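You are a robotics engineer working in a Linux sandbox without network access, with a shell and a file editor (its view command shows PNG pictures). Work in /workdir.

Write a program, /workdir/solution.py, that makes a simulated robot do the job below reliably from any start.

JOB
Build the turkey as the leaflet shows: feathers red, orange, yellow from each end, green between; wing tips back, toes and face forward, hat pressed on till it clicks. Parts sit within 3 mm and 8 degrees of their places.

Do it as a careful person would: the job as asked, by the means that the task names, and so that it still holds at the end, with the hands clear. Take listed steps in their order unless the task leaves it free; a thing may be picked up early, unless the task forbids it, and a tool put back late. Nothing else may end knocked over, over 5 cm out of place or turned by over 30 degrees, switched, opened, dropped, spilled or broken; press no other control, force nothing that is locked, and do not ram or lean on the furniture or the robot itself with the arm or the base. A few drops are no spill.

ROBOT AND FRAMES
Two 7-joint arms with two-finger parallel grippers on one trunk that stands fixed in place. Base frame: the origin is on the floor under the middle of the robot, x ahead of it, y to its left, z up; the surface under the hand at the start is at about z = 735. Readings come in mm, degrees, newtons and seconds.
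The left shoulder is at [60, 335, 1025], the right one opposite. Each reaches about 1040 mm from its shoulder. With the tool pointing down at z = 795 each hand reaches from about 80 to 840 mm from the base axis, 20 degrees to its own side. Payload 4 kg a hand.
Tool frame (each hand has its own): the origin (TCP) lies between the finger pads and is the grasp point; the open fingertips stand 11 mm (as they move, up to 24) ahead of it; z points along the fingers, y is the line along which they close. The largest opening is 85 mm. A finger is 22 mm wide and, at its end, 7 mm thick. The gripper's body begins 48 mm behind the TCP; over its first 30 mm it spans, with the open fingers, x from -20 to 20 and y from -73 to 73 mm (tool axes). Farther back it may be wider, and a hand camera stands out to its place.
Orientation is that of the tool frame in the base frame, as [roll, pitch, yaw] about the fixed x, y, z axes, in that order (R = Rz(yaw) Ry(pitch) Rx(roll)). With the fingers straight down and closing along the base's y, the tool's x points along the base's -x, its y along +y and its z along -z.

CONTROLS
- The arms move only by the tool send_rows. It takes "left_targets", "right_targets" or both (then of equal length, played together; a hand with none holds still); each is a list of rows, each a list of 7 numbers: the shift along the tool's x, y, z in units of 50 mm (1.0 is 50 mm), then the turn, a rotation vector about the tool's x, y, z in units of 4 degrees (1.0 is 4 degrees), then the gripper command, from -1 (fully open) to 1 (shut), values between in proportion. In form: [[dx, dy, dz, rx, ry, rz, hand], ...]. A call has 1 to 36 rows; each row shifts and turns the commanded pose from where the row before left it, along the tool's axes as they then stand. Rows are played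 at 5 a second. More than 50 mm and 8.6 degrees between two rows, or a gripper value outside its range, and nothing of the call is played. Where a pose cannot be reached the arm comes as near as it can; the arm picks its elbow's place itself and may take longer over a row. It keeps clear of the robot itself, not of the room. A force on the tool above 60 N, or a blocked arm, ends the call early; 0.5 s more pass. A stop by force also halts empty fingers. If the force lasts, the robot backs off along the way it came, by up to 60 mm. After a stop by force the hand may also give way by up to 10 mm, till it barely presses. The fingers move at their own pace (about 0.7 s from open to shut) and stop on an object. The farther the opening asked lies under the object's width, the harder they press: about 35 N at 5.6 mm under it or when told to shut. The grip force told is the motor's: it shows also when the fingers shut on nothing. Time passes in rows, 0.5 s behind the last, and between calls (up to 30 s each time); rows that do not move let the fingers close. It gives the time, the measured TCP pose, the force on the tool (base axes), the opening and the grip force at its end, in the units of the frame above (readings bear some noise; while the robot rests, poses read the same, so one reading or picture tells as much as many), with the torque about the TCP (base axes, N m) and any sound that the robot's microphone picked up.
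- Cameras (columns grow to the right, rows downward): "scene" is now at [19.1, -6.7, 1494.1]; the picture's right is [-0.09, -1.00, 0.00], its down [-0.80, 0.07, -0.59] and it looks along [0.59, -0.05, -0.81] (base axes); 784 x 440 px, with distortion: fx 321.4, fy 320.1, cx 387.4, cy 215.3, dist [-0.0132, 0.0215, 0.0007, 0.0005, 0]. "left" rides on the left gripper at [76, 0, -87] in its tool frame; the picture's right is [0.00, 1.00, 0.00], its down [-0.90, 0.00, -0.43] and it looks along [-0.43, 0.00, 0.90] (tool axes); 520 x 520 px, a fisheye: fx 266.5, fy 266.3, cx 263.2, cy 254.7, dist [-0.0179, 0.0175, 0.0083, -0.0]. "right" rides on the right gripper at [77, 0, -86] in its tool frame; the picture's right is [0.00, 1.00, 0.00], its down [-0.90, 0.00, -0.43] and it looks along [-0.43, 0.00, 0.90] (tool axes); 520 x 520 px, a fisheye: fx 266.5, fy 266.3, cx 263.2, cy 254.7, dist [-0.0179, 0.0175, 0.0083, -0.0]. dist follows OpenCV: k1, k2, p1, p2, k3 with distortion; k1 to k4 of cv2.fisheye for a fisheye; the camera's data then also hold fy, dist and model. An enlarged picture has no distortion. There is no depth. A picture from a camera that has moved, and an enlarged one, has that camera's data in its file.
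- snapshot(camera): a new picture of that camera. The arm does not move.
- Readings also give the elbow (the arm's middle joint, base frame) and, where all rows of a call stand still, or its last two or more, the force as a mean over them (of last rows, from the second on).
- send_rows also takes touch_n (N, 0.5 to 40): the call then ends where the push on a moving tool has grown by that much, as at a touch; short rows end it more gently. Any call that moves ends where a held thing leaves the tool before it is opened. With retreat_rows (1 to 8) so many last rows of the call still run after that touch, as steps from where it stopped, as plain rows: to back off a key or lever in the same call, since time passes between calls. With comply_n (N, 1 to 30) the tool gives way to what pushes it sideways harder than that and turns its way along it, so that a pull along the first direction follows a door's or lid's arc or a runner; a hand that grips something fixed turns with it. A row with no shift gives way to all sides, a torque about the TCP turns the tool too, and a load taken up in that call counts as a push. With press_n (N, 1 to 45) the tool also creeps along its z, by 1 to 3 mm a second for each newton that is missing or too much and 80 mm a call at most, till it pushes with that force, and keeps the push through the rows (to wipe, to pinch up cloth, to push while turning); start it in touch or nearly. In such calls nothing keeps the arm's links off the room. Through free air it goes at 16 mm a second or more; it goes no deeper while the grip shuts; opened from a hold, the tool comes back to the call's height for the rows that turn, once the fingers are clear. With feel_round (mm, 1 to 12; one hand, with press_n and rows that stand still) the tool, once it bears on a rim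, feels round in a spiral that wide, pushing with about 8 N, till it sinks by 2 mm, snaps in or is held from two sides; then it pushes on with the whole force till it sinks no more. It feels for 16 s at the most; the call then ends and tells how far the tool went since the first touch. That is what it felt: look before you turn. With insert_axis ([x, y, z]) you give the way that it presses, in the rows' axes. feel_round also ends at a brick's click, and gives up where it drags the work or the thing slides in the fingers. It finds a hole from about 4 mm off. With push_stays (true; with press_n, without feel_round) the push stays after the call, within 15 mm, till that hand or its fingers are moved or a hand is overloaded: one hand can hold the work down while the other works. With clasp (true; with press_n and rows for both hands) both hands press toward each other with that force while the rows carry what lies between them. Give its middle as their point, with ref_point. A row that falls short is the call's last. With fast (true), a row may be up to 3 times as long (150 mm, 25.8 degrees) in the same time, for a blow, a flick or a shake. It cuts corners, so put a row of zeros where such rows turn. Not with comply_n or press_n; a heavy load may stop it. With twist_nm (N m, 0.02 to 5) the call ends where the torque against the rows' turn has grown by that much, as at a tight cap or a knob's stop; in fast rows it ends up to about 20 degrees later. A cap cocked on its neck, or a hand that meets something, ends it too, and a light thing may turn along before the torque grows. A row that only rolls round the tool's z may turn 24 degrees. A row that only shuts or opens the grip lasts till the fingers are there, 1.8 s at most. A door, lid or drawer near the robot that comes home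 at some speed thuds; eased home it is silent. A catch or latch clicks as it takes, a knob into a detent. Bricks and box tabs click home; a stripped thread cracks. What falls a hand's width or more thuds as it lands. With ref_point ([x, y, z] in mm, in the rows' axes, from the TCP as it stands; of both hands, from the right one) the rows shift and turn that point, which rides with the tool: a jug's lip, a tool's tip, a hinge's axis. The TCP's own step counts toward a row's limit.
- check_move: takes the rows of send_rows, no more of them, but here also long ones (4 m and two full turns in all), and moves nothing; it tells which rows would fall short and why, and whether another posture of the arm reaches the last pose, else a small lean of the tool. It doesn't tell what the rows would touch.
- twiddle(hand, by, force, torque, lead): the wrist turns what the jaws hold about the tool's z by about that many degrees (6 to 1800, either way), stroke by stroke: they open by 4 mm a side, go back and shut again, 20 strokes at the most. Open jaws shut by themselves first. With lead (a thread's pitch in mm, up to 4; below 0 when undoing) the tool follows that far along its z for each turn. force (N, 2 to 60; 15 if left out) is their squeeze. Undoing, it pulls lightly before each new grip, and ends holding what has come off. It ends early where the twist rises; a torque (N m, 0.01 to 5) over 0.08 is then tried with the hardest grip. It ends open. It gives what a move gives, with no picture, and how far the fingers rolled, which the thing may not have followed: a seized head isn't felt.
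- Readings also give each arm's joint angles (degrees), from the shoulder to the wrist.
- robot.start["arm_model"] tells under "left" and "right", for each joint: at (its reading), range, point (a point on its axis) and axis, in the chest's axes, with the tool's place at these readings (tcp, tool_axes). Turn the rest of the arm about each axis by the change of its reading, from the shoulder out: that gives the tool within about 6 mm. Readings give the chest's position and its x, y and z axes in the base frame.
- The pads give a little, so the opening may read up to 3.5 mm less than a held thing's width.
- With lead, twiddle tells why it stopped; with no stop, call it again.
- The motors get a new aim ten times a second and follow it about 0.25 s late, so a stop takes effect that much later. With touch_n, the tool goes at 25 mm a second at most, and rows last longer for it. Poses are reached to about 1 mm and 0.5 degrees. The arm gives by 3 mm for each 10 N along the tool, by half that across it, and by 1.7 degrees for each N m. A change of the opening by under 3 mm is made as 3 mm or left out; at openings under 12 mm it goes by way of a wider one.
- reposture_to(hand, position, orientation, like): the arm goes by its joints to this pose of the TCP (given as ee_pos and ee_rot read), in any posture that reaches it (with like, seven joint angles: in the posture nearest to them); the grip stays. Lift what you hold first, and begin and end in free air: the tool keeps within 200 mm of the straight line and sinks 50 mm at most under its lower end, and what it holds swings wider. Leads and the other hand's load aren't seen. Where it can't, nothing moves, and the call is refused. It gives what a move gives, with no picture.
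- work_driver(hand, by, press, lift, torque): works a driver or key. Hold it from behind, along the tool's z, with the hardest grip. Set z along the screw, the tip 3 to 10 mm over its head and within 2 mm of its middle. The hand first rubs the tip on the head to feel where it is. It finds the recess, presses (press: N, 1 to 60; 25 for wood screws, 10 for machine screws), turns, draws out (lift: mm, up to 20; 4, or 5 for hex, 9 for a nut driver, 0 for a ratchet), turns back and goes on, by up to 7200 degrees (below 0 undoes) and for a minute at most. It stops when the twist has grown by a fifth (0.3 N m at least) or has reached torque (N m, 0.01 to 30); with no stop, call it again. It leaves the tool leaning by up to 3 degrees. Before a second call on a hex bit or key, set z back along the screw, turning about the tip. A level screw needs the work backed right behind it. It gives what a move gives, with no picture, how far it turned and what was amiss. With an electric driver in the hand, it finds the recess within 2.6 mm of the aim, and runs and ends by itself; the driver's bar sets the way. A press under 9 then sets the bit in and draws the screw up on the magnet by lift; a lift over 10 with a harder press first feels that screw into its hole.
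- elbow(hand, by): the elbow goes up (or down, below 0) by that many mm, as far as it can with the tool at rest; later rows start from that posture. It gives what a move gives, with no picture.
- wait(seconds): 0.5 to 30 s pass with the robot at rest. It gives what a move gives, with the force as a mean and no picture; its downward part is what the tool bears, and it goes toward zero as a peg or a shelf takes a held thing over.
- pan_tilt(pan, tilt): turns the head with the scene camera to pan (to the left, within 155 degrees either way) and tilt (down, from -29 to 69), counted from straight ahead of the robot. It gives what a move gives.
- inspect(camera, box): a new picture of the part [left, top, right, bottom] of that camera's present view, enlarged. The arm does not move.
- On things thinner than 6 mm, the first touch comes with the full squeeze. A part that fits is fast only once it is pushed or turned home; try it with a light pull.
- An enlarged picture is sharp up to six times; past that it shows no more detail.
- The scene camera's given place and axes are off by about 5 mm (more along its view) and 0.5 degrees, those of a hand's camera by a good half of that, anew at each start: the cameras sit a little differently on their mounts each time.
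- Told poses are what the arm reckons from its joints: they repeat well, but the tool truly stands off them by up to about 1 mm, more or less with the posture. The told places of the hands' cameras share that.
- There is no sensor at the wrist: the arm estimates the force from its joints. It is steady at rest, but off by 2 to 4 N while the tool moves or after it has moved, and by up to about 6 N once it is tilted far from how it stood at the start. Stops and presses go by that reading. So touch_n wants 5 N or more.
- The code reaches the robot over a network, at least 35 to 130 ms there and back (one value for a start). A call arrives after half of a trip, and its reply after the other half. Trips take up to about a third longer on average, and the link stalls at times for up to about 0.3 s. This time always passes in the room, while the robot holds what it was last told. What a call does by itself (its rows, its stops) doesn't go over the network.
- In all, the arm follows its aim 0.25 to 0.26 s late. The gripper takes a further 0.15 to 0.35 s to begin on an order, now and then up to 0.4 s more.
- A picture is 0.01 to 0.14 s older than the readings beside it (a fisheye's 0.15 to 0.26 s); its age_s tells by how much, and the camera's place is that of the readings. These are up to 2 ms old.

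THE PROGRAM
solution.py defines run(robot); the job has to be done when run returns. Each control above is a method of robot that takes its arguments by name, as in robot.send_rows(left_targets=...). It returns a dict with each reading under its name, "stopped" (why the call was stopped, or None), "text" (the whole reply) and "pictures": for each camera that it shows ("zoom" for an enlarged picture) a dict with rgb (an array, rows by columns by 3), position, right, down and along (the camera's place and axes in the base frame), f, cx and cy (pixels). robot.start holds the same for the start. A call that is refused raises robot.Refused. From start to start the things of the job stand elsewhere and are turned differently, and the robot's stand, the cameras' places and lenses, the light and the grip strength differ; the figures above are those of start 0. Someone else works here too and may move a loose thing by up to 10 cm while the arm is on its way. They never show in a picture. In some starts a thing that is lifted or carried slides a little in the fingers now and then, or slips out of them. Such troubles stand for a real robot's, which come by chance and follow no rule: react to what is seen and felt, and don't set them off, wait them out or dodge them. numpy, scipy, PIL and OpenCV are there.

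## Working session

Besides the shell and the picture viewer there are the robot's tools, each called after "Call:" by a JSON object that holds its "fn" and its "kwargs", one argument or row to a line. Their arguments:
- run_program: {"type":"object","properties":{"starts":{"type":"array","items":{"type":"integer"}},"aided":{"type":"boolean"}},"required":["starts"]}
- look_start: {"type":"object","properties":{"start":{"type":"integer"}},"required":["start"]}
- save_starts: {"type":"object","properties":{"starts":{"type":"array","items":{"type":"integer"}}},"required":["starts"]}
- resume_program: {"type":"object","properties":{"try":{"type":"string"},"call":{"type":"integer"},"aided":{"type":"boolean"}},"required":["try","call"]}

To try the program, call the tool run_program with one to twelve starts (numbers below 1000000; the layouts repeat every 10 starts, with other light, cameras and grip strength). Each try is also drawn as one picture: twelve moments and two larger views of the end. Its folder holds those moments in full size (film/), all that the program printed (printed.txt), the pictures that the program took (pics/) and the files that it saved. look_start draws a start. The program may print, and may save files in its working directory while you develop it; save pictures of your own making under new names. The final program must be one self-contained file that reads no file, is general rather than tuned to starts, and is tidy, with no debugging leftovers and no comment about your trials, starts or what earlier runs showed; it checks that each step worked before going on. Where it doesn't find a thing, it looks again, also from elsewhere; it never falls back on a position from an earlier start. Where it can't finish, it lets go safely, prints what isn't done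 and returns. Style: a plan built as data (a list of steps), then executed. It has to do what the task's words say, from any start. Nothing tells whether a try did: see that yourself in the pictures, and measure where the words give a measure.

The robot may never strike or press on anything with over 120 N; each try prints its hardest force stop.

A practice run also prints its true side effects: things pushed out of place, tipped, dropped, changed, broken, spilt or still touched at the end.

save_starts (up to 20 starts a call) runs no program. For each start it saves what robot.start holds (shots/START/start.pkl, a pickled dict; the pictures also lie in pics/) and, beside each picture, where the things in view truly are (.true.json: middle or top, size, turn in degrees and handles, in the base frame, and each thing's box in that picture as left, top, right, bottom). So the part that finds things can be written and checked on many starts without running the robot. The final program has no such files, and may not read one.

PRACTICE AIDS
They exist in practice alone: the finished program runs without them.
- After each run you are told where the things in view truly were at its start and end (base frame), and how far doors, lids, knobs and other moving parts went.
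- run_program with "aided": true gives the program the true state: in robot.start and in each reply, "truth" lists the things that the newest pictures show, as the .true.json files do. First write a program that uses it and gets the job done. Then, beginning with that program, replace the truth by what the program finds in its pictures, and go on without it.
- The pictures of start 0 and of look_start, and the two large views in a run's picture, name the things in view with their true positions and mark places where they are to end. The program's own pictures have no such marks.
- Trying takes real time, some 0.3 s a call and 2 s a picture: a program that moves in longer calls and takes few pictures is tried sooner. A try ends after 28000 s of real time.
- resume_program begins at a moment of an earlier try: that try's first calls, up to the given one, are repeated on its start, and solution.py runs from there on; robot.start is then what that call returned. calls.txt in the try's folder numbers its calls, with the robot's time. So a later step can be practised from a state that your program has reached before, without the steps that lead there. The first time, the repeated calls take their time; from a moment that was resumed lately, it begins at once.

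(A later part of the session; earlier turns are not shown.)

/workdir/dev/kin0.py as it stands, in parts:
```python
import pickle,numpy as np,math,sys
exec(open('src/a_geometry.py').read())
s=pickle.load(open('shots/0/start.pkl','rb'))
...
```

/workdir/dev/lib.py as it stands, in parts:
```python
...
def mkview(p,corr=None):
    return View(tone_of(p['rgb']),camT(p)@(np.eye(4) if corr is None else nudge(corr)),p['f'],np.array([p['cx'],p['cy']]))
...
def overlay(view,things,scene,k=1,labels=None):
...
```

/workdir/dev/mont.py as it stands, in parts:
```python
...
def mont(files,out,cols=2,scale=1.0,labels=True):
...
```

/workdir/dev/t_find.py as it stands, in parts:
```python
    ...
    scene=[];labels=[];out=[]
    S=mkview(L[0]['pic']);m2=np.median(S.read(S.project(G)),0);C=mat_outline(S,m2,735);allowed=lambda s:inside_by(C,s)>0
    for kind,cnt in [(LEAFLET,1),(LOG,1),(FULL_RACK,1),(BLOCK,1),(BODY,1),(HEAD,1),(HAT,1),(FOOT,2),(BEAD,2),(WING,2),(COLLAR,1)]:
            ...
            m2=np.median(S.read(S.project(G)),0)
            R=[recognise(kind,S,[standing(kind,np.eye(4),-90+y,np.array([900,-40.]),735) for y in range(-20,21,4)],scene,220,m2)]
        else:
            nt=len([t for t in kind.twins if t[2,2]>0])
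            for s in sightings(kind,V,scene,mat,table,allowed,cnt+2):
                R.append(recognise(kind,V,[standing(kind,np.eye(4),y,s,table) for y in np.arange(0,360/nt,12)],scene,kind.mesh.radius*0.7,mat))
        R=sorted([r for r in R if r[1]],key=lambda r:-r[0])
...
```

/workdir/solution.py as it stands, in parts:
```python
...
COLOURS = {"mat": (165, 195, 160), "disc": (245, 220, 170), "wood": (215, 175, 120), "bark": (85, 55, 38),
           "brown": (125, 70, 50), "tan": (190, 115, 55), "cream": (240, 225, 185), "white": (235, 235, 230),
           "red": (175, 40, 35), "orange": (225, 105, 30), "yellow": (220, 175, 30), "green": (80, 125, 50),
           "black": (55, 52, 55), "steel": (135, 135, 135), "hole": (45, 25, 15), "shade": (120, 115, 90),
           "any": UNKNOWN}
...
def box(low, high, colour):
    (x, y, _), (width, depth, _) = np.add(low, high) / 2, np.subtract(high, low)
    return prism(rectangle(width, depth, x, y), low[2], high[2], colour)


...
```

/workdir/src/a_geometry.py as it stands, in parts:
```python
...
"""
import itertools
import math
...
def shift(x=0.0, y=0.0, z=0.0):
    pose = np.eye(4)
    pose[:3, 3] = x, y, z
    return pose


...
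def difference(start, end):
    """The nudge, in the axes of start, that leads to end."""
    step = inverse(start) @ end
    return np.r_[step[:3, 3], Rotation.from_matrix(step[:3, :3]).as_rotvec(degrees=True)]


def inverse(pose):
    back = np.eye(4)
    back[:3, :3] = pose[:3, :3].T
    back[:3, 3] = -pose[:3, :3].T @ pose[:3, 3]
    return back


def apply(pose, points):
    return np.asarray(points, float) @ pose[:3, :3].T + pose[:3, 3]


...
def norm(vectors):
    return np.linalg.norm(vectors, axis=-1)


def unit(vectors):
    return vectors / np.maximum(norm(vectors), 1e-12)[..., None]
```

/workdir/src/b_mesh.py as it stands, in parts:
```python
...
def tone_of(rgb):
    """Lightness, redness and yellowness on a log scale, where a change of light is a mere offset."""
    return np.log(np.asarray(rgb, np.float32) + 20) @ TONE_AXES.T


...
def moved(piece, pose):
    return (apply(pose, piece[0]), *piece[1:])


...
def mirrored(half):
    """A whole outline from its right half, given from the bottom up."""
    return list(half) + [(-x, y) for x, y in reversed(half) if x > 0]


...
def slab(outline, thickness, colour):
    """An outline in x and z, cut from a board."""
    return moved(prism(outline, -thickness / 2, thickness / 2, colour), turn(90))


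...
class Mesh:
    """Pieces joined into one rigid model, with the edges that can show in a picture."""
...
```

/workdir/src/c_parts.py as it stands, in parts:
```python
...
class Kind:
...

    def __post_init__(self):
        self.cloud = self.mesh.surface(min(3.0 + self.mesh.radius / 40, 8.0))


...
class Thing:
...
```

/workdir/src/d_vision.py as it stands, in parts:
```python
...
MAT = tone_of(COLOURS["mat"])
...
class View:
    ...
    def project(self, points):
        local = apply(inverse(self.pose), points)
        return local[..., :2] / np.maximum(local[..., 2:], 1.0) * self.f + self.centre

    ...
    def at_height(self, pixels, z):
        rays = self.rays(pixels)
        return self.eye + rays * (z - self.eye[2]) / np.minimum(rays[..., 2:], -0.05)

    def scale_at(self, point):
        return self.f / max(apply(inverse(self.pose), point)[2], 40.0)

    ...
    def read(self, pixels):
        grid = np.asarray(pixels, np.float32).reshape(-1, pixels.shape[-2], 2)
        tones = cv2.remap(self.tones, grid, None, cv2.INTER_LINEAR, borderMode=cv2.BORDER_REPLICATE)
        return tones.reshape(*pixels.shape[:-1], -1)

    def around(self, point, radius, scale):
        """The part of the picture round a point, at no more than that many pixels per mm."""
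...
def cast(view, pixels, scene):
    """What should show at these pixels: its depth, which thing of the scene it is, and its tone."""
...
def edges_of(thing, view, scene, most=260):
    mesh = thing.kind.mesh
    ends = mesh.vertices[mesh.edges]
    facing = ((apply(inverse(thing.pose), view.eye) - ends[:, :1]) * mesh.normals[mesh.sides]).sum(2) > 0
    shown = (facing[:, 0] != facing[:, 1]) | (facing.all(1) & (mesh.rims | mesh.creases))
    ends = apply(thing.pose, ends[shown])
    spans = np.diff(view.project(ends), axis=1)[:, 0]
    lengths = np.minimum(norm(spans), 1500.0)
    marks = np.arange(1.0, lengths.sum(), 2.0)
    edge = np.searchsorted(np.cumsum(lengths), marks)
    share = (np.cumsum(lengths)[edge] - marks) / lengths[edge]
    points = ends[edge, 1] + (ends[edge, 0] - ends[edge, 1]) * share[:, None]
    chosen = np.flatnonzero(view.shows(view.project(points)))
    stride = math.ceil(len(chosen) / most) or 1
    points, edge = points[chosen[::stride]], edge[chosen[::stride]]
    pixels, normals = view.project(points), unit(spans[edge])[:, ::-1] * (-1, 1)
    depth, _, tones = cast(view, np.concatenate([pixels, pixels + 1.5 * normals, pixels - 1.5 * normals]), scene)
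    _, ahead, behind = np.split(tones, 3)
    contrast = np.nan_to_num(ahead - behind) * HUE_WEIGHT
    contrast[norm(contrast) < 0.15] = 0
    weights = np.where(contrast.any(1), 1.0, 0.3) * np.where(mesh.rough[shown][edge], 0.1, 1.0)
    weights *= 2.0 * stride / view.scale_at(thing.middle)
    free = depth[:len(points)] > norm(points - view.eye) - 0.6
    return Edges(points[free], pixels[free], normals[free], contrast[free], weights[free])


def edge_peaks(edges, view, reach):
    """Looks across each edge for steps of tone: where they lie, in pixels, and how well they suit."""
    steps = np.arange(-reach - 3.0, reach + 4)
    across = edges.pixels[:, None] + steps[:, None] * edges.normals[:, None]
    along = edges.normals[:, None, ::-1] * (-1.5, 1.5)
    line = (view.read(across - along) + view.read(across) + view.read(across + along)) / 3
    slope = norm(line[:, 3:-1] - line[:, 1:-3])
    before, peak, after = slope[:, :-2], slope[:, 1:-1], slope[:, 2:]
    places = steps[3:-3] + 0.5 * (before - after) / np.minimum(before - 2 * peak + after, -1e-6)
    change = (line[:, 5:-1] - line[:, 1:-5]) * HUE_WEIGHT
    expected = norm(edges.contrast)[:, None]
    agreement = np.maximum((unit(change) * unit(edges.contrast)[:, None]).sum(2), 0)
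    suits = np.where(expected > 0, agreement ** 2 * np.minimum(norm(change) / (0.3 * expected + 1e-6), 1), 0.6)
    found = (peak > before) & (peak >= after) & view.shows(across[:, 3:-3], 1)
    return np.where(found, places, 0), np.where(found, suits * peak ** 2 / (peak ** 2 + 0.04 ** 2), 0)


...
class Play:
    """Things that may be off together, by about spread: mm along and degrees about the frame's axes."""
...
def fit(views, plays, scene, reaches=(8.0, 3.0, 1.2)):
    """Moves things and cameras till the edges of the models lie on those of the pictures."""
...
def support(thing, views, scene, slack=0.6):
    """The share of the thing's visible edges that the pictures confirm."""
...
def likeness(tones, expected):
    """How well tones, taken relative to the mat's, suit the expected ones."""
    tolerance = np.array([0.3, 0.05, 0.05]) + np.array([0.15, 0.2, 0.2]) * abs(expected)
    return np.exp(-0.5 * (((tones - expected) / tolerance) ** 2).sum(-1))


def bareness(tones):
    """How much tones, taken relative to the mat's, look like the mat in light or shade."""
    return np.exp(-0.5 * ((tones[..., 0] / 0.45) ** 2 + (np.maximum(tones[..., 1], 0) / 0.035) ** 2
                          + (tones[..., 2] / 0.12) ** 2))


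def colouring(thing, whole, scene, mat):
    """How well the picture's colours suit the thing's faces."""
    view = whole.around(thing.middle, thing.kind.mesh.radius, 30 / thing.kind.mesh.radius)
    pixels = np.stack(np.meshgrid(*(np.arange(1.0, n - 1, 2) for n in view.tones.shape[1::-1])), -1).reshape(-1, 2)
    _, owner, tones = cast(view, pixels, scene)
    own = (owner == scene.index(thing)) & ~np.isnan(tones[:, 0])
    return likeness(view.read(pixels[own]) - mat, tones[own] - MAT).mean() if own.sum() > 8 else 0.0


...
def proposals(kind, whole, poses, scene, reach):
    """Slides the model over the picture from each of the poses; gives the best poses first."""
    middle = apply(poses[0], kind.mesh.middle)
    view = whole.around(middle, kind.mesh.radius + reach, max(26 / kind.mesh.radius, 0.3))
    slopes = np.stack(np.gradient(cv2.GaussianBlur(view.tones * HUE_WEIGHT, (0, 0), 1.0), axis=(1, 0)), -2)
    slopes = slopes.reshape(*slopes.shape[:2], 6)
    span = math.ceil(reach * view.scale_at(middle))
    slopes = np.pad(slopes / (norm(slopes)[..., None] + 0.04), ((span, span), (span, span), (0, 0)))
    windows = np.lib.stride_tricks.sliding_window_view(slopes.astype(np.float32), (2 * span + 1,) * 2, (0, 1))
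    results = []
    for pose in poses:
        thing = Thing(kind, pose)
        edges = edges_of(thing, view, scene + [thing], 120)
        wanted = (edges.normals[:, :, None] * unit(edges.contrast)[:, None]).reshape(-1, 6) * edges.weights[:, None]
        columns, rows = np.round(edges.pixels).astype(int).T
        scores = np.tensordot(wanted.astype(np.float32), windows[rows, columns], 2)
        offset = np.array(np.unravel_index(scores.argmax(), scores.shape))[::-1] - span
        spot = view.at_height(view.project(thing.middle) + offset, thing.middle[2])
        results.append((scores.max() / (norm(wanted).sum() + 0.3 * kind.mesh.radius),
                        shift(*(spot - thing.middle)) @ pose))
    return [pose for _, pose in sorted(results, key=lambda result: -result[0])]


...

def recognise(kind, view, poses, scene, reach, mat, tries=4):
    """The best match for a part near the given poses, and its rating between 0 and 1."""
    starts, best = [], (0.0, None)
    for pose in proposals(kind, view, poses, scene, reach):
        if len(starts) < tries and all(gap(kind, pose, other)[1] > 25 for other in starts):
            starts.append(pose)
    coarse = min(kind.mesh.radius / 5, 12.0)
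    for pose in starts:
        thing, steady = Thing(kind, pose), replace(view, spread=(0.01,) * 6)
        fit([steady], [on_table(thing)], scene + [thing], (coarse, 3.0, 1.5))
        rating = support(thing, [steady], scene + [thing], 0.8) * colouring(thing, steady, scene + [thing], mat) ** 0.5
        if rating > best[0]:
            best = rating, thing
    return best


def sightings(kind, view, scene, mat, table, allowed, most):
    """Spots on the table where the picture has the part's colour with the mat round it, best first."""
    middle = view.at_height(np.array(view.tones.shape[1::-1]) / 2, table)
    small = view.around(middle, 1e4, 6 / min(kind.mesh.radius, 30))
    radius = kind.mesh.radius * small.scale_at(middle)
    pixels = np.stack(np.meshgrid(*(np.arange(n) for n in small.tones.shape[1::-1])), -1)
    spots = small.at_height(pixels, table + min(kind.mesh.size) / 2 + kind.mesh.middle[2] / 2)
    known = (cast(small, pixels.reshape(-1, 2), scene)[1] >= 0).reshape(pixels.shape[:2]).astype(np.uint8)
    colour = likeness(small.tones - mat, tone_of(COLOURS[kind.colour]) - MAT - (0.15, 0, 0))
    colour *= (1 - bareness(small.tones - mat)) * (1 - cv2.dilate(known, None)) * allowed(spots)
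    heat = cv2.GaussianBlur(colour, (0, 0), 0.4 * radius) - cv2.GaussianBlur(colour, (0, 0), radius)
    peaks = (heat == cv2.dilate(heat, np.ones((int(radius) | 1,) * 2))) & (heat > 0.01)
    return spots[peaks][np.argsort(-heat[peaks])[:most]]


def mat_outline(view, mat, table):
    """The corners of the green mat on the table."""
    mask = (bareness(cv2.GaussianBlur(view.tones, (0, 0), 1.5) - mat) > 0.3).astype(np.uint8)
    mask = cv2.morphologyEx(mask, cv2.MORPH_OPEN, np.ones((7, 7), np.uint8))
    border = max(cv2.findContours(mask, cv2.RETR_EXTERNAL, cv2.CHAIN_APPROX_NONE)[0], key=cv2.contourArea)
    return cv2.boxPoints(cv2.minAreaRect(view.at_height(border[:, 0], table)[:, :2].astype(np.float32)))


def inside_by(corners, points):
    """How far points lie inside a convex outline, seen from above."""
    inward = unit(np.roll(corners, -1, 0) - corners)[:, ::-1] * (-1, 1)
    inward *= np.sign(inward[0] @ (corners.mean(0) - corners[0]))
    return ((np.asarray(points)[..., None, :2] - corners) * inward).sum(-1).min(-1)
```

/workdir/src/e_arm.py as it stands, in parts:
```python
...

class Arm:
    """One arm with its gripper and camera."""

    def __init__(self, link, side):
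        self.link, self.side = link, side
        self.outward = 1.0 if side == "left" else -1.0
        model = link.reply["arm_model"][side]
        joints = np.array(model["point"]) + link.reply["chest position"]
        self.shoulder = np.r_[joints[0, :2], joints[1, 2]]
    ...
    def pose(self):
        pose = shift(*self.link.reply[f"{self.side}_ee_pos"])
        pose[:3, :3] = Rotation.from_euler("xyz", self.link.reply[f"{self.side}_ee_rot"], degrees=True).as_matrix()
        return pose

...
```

View /workdir/dev/m.png

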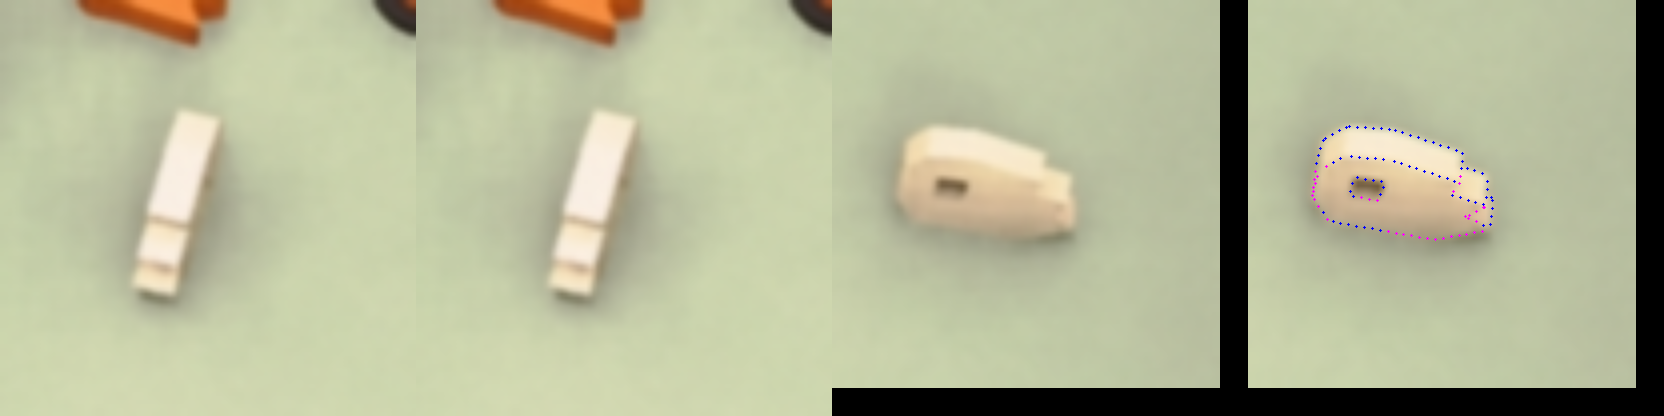

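```bash
cd /workdir && python3 - <<'E'
s=open('src/d_vision.py').read()
s=s.replace('''    contrast[norm(contrast) < 0.15] = 0
    weights = np.where(contrast.any(1), 1.0, 0.3) * np.where(mesh.rough[shown][edge], 0.1, 1.0)
''','''    weights = np.clip(norm(contrast) / 0.3, 0.3, 1.0) * np.where(mesh.rough[shown][edge], 0.1, 1.0)
''')
i=s.index('    expected = norm(edges.contrast)');j=s.index('    found = (peak')
s=s[:i]+'''    expected = np.repeat(edges.contrast[:, None], change.shape[1], 1)
    expected[..., 0] += np.clip(change[..., 0] - expected[..., 0], -0.25, 0.25)
    agreement = np.maximum((unit(change) * unit(expected)).sum(2), 0)
    suits = agreement ** 3 * np.minimum(norm(change) / (0.3 * norm(expected) + 1e-6), 1)
'''+s[j:]
s=s.replace("wanted = (edges.normals[:, :, None] * unit(edges.contrast)[:, None]).reshape(-1, 6) * edges.weights[:, None]","sure = edges.contrast / np.maximum(norm(edges.contrast), 0.25)[:, None] * edges.weights[:, None]\n        wanted = (edges.normals[:, :, None] * sure[:, None]).reshape(-1, 6)")
s=s.replace('def colouring(thing, whole, scene, mat):','def colouring(thing, whole, scene):')
s=s.replace('''    return likeness(view.read(pixels[own]) - mat, tones[own] - MAT).mean() if own.sum() > 8 else 0.0
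''','''    if own.sum() < 8 or own.all():
        return 0.0
    misfit = view.read(pixels) - tones
    light = np.nanmedian(misfit[owner < 0] if (owner < 0).sum() > 20 else misfit, 0)
    return likeness(tones[own] + misfit[own] - light - MAT, tones[own] - MAT).mean()
''')
s=s.replace('reach, mat, tries=4','reach, tries=4').replace('scene + [thing], mat) ** 0.5','scene + [thing]) ** 0.5')
i=s.index('def sightings(');j=s.index('def mat_outline(')
s=s[:i]+'''def sightings(kind, view, scene, table, allowed, most):
    """Spots on the table where the picture has a blot of the part's colour, best first."""
    middle = view.at_height(np.array(view.tones.shape[1::-1]) / 2, table)
    small = view.around(middle, 1e4, 7 / min(kind.mesh.radius, 30))
    radius = kind.mesh.radius * small.scale_at(middle)
    pixels = np.stack(np.meshgrid(*(np.arange(n) for n in small.tones.shape[1::-1])), -1)
    known = (cast(small, pixels.reshape(-1, 2), scene)[1] >= 0).reshape(pixels.shape[:2]).astype(np.uint8)
    open_ground = (cv2.dilate(known, None) == 0) & allowed(small.at_height(pixels, table))
    if not open_ground.any():
        return []
    mat = overall = np.median(small.tones[open_ground], 0)
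    for _ in range(2):
        bare = (bareness(small.tones - mat) * open_ground)[..., None]
        sums = cv2.GaussianBlur(np.dstack([small.tones * bare, bare]), (0, 0), 14)
        mat = (sums[..., :3] + 0.01 * overall) / (sums[..., 3:] + 0.01)
    colour = likeness(small.tones - mat, tone_of(COLOURS[kind.colour]) - MAT - (0.1, 0, 0))
    colour *= (1 - bareness(small.tones - mat)) * open_ground
    heat = cv2.GaussianBlur(colour, (0, 0), 0.4 * radius) - cv2.GaussianBlur(colour, (0, 0), radius)
    peaks = (heat == cv2.dilate(heat, np.ones((int(radius) | 1,) * 2))) & (heat > 0.01)
    return small.at_height(pixels[peaks][np.argsort(-heat[peaks])[:most]], table + kind.mesh.middle[2])


'''+s[j:]
s=s.replace('''def mat_outline(view, mat, table):
    """The corners of the green mat on the table."""
''','''def mat_outline(view, table):
    """The corners of the green mat that lies in front of the robot."""
    ahead = np.array([(x, y, table) for x in range(350, 700, 10) for y in range(-400, 150, 10)], float)
    mat = np.median(view.read(view.project(ahead)), 0)
''')
open('src/d_vision.py','w').write(s)
s=open('dev/t_find.py').read()
s=s.replace('mat_outline(S,m2,735)','mat_outline(S,735)').replace('scene,220,m2)','scene,220)').replace('scene,mat,table,allowed,cnt+2','scene,table,allowed,cnt+3').replace('*0.7,mat)','*0.7)').replace('inside_by(C,s)>0','inside_by(C,s)>8')
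open('dev/t_find.py','w').write(s)
s=open('src/e_arm.py').read()
s=s.replace('''class Arm:''','''def fingertip(width):
    """How far the fingertips stand ahead of the TCP at this opening."""
    return math.sqrt(57.1 ** 2 - (width / 2 - 5.5) ** 2) - 32.9


def gripper_boxes(width):
    """Boxes that hold the gripper and the wrist, as low and high corners in the tool frame; pads first."""
    tip, inner = fingertip(width), width / 2
    finger = np.array([[(-11, inner, tip - 37.5), (11, inner + 7, tip)],
                       [(-8, inner + 7, tip - 37.5), (8, inner + 13.5, tip - 6)],
                       [(-15, inner + 1, tip - 48), (15, inner + 16, tip - 37)],
                       [(-15, inner + 14, tip - 62), (15, inner + 33, tip - 41)],
                       [(-20, min(inner + 1, 30), -100), (20, max(inner + 16, 22), tip - 46)],
                       [(-15, 20, -100), (15, min(inner + 52, 74), tip - 58)]])
    fixed = [[(-20, -42, -100), (20, 42, -48)], [(-40, -40, -170), (40, 40, -96)],
             [(30, -15, -118), (100, 15, -82)], [(35, -46, -172), (73, 46, -138)],
             [(-56, -25, -124), (-24, 25, -84)], [(-46, -46, -360), (46, 46, -170)]]
    fingers = np.stack([finger, np.sort(finger * (1, -1, 1), 1)], 1).reshape(-1, 2, 3)
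    return np.concatenate([fingers, fixed])


@functools.cache
def gripper_kinds(width):
    """The finger pads, modelled closely enough to be matched, and the rest of the hand."""
    tip = fingertip(width)
    outline = mirrored([(11, tip - 37.1), (11, tip - 3.7), (9.9, tip - 1.1), (7.3, tip)])
    pads = [moved(slab(outline, outer - inner, colour), shift(-0.4, side * (width + inner + outer) / 2))
            for side in (-1, 1) for inner, outer, colour in ((0.4, 1.5, "black"), (1.5, 6.6, "steel"))]
    rest = [box(low, high, "black" if k < 4 else "any") for k, (low, high) in enumerate(gripper_boxes(width)[2:])]
    return Kind("pads", Mesh(pads), "steel"), Kind("hand", Mesh(rest), "black")


class Arm:''')
open('src/e_arm.py','w').write(s)
s=open('src/a_geometry.py').read()
s=s.replace('import itertools','import functools\nimport itertools');open('src/a_geometry.py','w').write(s)
s=open('src/c_parts.py').read()
s=s.replace('''    def __post_init__(self):
        self.cloud = self.mesh''','''    @functools.cached_property
    def cloud(self):
        return self.mesh''');open('src/c_parts.py','w').write(s)
E
python3 dev/t_find.py "range(10)"
cat > dev/t_pads.py <<'E'
exec(open('/workdir/dev/lib.py').read())
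ims=[]
for n in range(10):
    L=pickle.load(open(f'/workdir/runs/008_start{n}/log.pkl','rb'))
    for i in (5,7):
        out=[]
        for l,w in ((L[i],85.2),(L[i+1],L[i+1]['w'][L[i]['cam']])):
            h=l['cam'];T=l['T'][h];v=mkview(l['pic']);v.spread=(3,3,3,.4,.4,.4);c0=v.pose.copy()
            sc=[Thing(k,T) for k in gripper_kinds(round(w,1))]
            fit([v],[Play(sc[:1],T,(.01,)*6)],sc,(10,5,2.5,1.2))
            d=difference(c0,v.pose);P=apply(T,[0,0,10]);e=T[:3,:3].T@(apply(v.pose@inverse(c0),P)-P)
            out.append(f"{d} at pad {e} s={support(sc[0],[v],sc):.2f}")
            if n in (1,4) and i==5 or n==8 and i==7: ims.append(overlay(v,sc[:1],sc,1))
        print(n,h[0],*out)
mont(ims[::2]+ims[1::2],'/workdir/dev/m.png',3,1)
E
python3 dev/t_pads.py
```

```text
0 leafl 28 log s 74/4/1/1 rack 37/3/1/1 tail  75/7/6/1 body 62/6/3/1 head 55/6/4/2 hat 52/1 foot 59/57/3/2 bead 49/38 wing 49/40/11/10/7 colla 71/5/4/4 6.2
1 leafl 34 log s 78/5/1/1 rack 45/1/1/1 tail  81/11/4/1 body 63/10/2/2 head 70/7/5/2 hat 62/2/2/1 foot 60/57/4/4 bead 62/53 wing 60/48/11/7/7 colla 66/4/4/3 6.1
2 leafl 32 log s 73/5/3/1 rack 39/5/2/1 tail  79/7/6/2 body 68/12/3/2 head 70/9/6/0 hat 58/2/2/1 foot 56/39/1/0/0 bead 51/42/14/11/10 wing 66/55/12/11/4 colla 55/5/5/5 6.2
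3 leafl 29 log s 79/4/2/0 rack 37/2/1/0 tail  79/9/6/3 body 69/12/4/1 head 64/12/6 hat 53/1/1/0 foot 54/50/4/1/0 bead 51/45 wing 55/46/12/8/6 colla 72/5/5/4 5.7
4 leafl 27 log s 79/3/2/1 rack 39/2/1/1 tail  77/8/3/1 body 68/7/3/2 head 62/7/6/2 hat 56/1/1/0 foot 55/50/3/3 bead 49/45 wing 50/49/11/8/8 colla 68/5/5/5 6.3
5 leafl 32 log s 75/4/2/2 rack 38/2/1 tail  75/8/5/2 body 67/13/3/1 head 70/7/5/1 hat 58/2/0 foot 67/67/5 bead 61/2 wing 62/55/18/8/8 colla 68/8/5/4 6.0
6 leafl 30 log s 79/5/1/1 rack 41/2/1/1 tail  75/11/9/1 body 58/11/3/2 head 62/7/5/3 hat 52/1/1/1 foot 53/50/4/3 bead 47/41/16 wing 47/13/8/7/7 colla 9/5/5/4 5.8
7 leafl 26 log s 75/4/2/1 rack 41/2/1/1 tail  75/7/5/1 body 66/8/1/1 head 60/8/6/3 hat 53/1/1/1 foot 54/51/3/3 bead 47/41 wing 55/49/10/8/7 colla 61/6/5/3 5.8
8 leafl 34 log s 77/3/3/2 rack 42/1/1/1 tail  80/9/6/1 body 64/7/2/2 head 68/6/5/3 hat 60/3/2/2 foot 65/58/4/4 bead 55/46 wing 66/63/11/5/5 colla 73/9/7/3 6.0
9 leafl 34 log s 74/3/2/1 rack 35/11/2/2 tail  80/9/2/1 body 58/7/3/3 head 60/6/4 hat 49/1/1/1 foot 56/50/3/1 bead 44/39 wing 57/52/14/7/2 colla 69/4/3/3 6.0
0 l [ 0.93  1.26 -6.86  0.53 -0.08 -0.04] at pad [ 2.71  0.79 -6.03] s=0.83 [ 1.3  -2.94  0.81  0.06 -0.25  0.14] at pad [2.4  0.71 2.09] s=0.68
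0 r [ 0.86  5.51 -0.63  0.37 -0.09  0.35] at pad [-4.08  0.5  -2.44] s=0.77 [ 1.42  1.27  6.73 -0.07 -0.31  0.9 ] at pad [-4.13  0.32  5.45] s=0.61
1 l [-1.61 -1.88  4.36  0.44 -0.02 -0.01] at pad [ 0.56 -1.65  5.32] s=0.86 [-0.73 -4.59 10.    0.38 -0.56 -0.08] at pad [ 0.47 -1.87 11.51] s=0.74
1 r [0.6  2.36 0.66 0.26 0.06 0.12] at pad [-1.96  0.68 -0.07] s=0.78 [ 1.59 -1.53  7.16 -0.14 -0.37  0.87] at pad [-1.91  0.4   6.93] s=0.58
2 l [-1.8   2.24 -1.19  0.41 -0.12 -0.18] at pad [-0.82 -1.96 -1.49] s=0.83 [-0.05 -1.6   6.34 -0.01 -0.9   0.29] at pad [-1.3  -2.06  6.4 ] s=0.64
2 r [-1.84  2.    1.52  0.34 -0.19 -0.01] at pad [-1.88 -2.24  0.96] s=0.75 [-2.54 -1.16  8.81  0.15  0.1  -0.47] at pad [-2.49 -2.12  8.65] s=0.58
3 l [ 0.73  2.54 -8.06  0.31  0.12  0.02] at pad [ 1.71  0.97 -7.96] s=0.86 [ 1.72 -1.67  0.21  0.03 -0.29  0.62] at pad [1.45 0.82 0.95] s=0.64
3 r [-1.8   1.44  1.77  0.47  0.2   0.15] at pad [-1.27 -1.46  1.6 ] s=0.79 [-0.85 -2.3   9.74 -0.05 -0.36  0.37] at pad [-2.2  -1.77  9.71] s=0.59
4 l [ 2.71  3.96  0.85  0.29 -0.1  -0.12] at pad [-3.45  2.56 -0.55] s=0.85 [ 3.94  2.19  3.14 -0.09 -0.71  0.46] at pad [-3.48  2.24  1.78] s=0.67
4 r [-0.24  0.25  1.14  0.52 -0.03 -0.11] at pad [ 0.17 -0.24  1.6 ] s=0.79 [ 0.34 -3.61  8.49  0.04 -0.35  0.26] at pad [-0.35 -0.51  9.26] s=0.61
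5 l [-1.26  1.68  2.09  0.55  0.09  0.07] at pad [-1.49 -1.11  1.89] s=0.83 [-1.   -2.2   8.48  0.08 -0.22 -0.53] at pad [-1.52 -1.21  8.72] s=0.68
5 r [ 0.41 -0.09  6.63  0.45  0.08  0.16] at pad [-2.    0.52  6.62] s=0.77 [ 0.29 -3.33 13.58  0.2   0.16  0.18] at pad [-2.48  0.55 13.97] s=0.71
6 l [5.13 4.4  2.52 0.12 0.08 0.06] at pad [-4.86  5.27  0.55] s=0.86 [ 6.35  2.86  6.37 -0.05 -0.58  0.54] at pad [-5.41  4.89  4.46] s=0.69
6 r [ 0.34  2.6  -1.73  0.21 -0.08  0.13] at pad [-1.25  0.1  -2.4 ] s=0.78 [ 0.92 -1.01  5.54 -0.08 -0.34  0.69] at pad [-1.6  -0.13  5.33] s=0.62
7 l [ 5.95  2.36  0.4   0.27 -0.17 -0.3 ] at pad [-1.84  5.73 -0.3 ] s=0.86 [ 7.63  1.55  1.78 -0.09 -0.92  0.53] at pad [-2.3   5.45  0.81] s=0.70
7 r [-1.91 -0.17  2.91  0.52  0.08 -0.04] at pad [-0.23 -1.71  3.39] s=0.78 [-2.03 -3.66 10.82  0.03  0.04 -0.36] at pad [-1.31 -1.76 11.39] s=0.65
8 l [ 0.04  0.98 -1.25  0.33  0.2   0.  ] at pad [ 0.21  0.45 -1.12] s=0.85 [ 0.81 -2.34  6.04  0.14 -0.28  0.08] at pad [-0.25  0.19  6.65] s=0.64
8 r [ 2.55 -1.44 -0.4   0.29 -0.19 -0.1 ] at pad [1.97 2.2  0.65] s=0.77 [ 2.29 -4.87  6.71  0.27  0.04  0.47] at pad [1.97 2.16 8.51] s=0.66
9 l [-0.41  0.01 -6.67  0.33  0.12  0.2 ] at pad [ 3.41 -0.25 -5.59] s=0.84 [ 1.1  -3.82  0.25  0.01 -0.57  0.68] at pad [ 3.34 -0.41  1.88] s=0.65
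9 r [ 0.69  0.81  2.61  0.45 -0.05  0.26] at pad [-1.1   0.47  2.6 ] s=0.80 [ 0.85 -2.66 10.27  0.26 -0.09  0.53] at pad [-1.57  0.42 10.76] s=0.62
```

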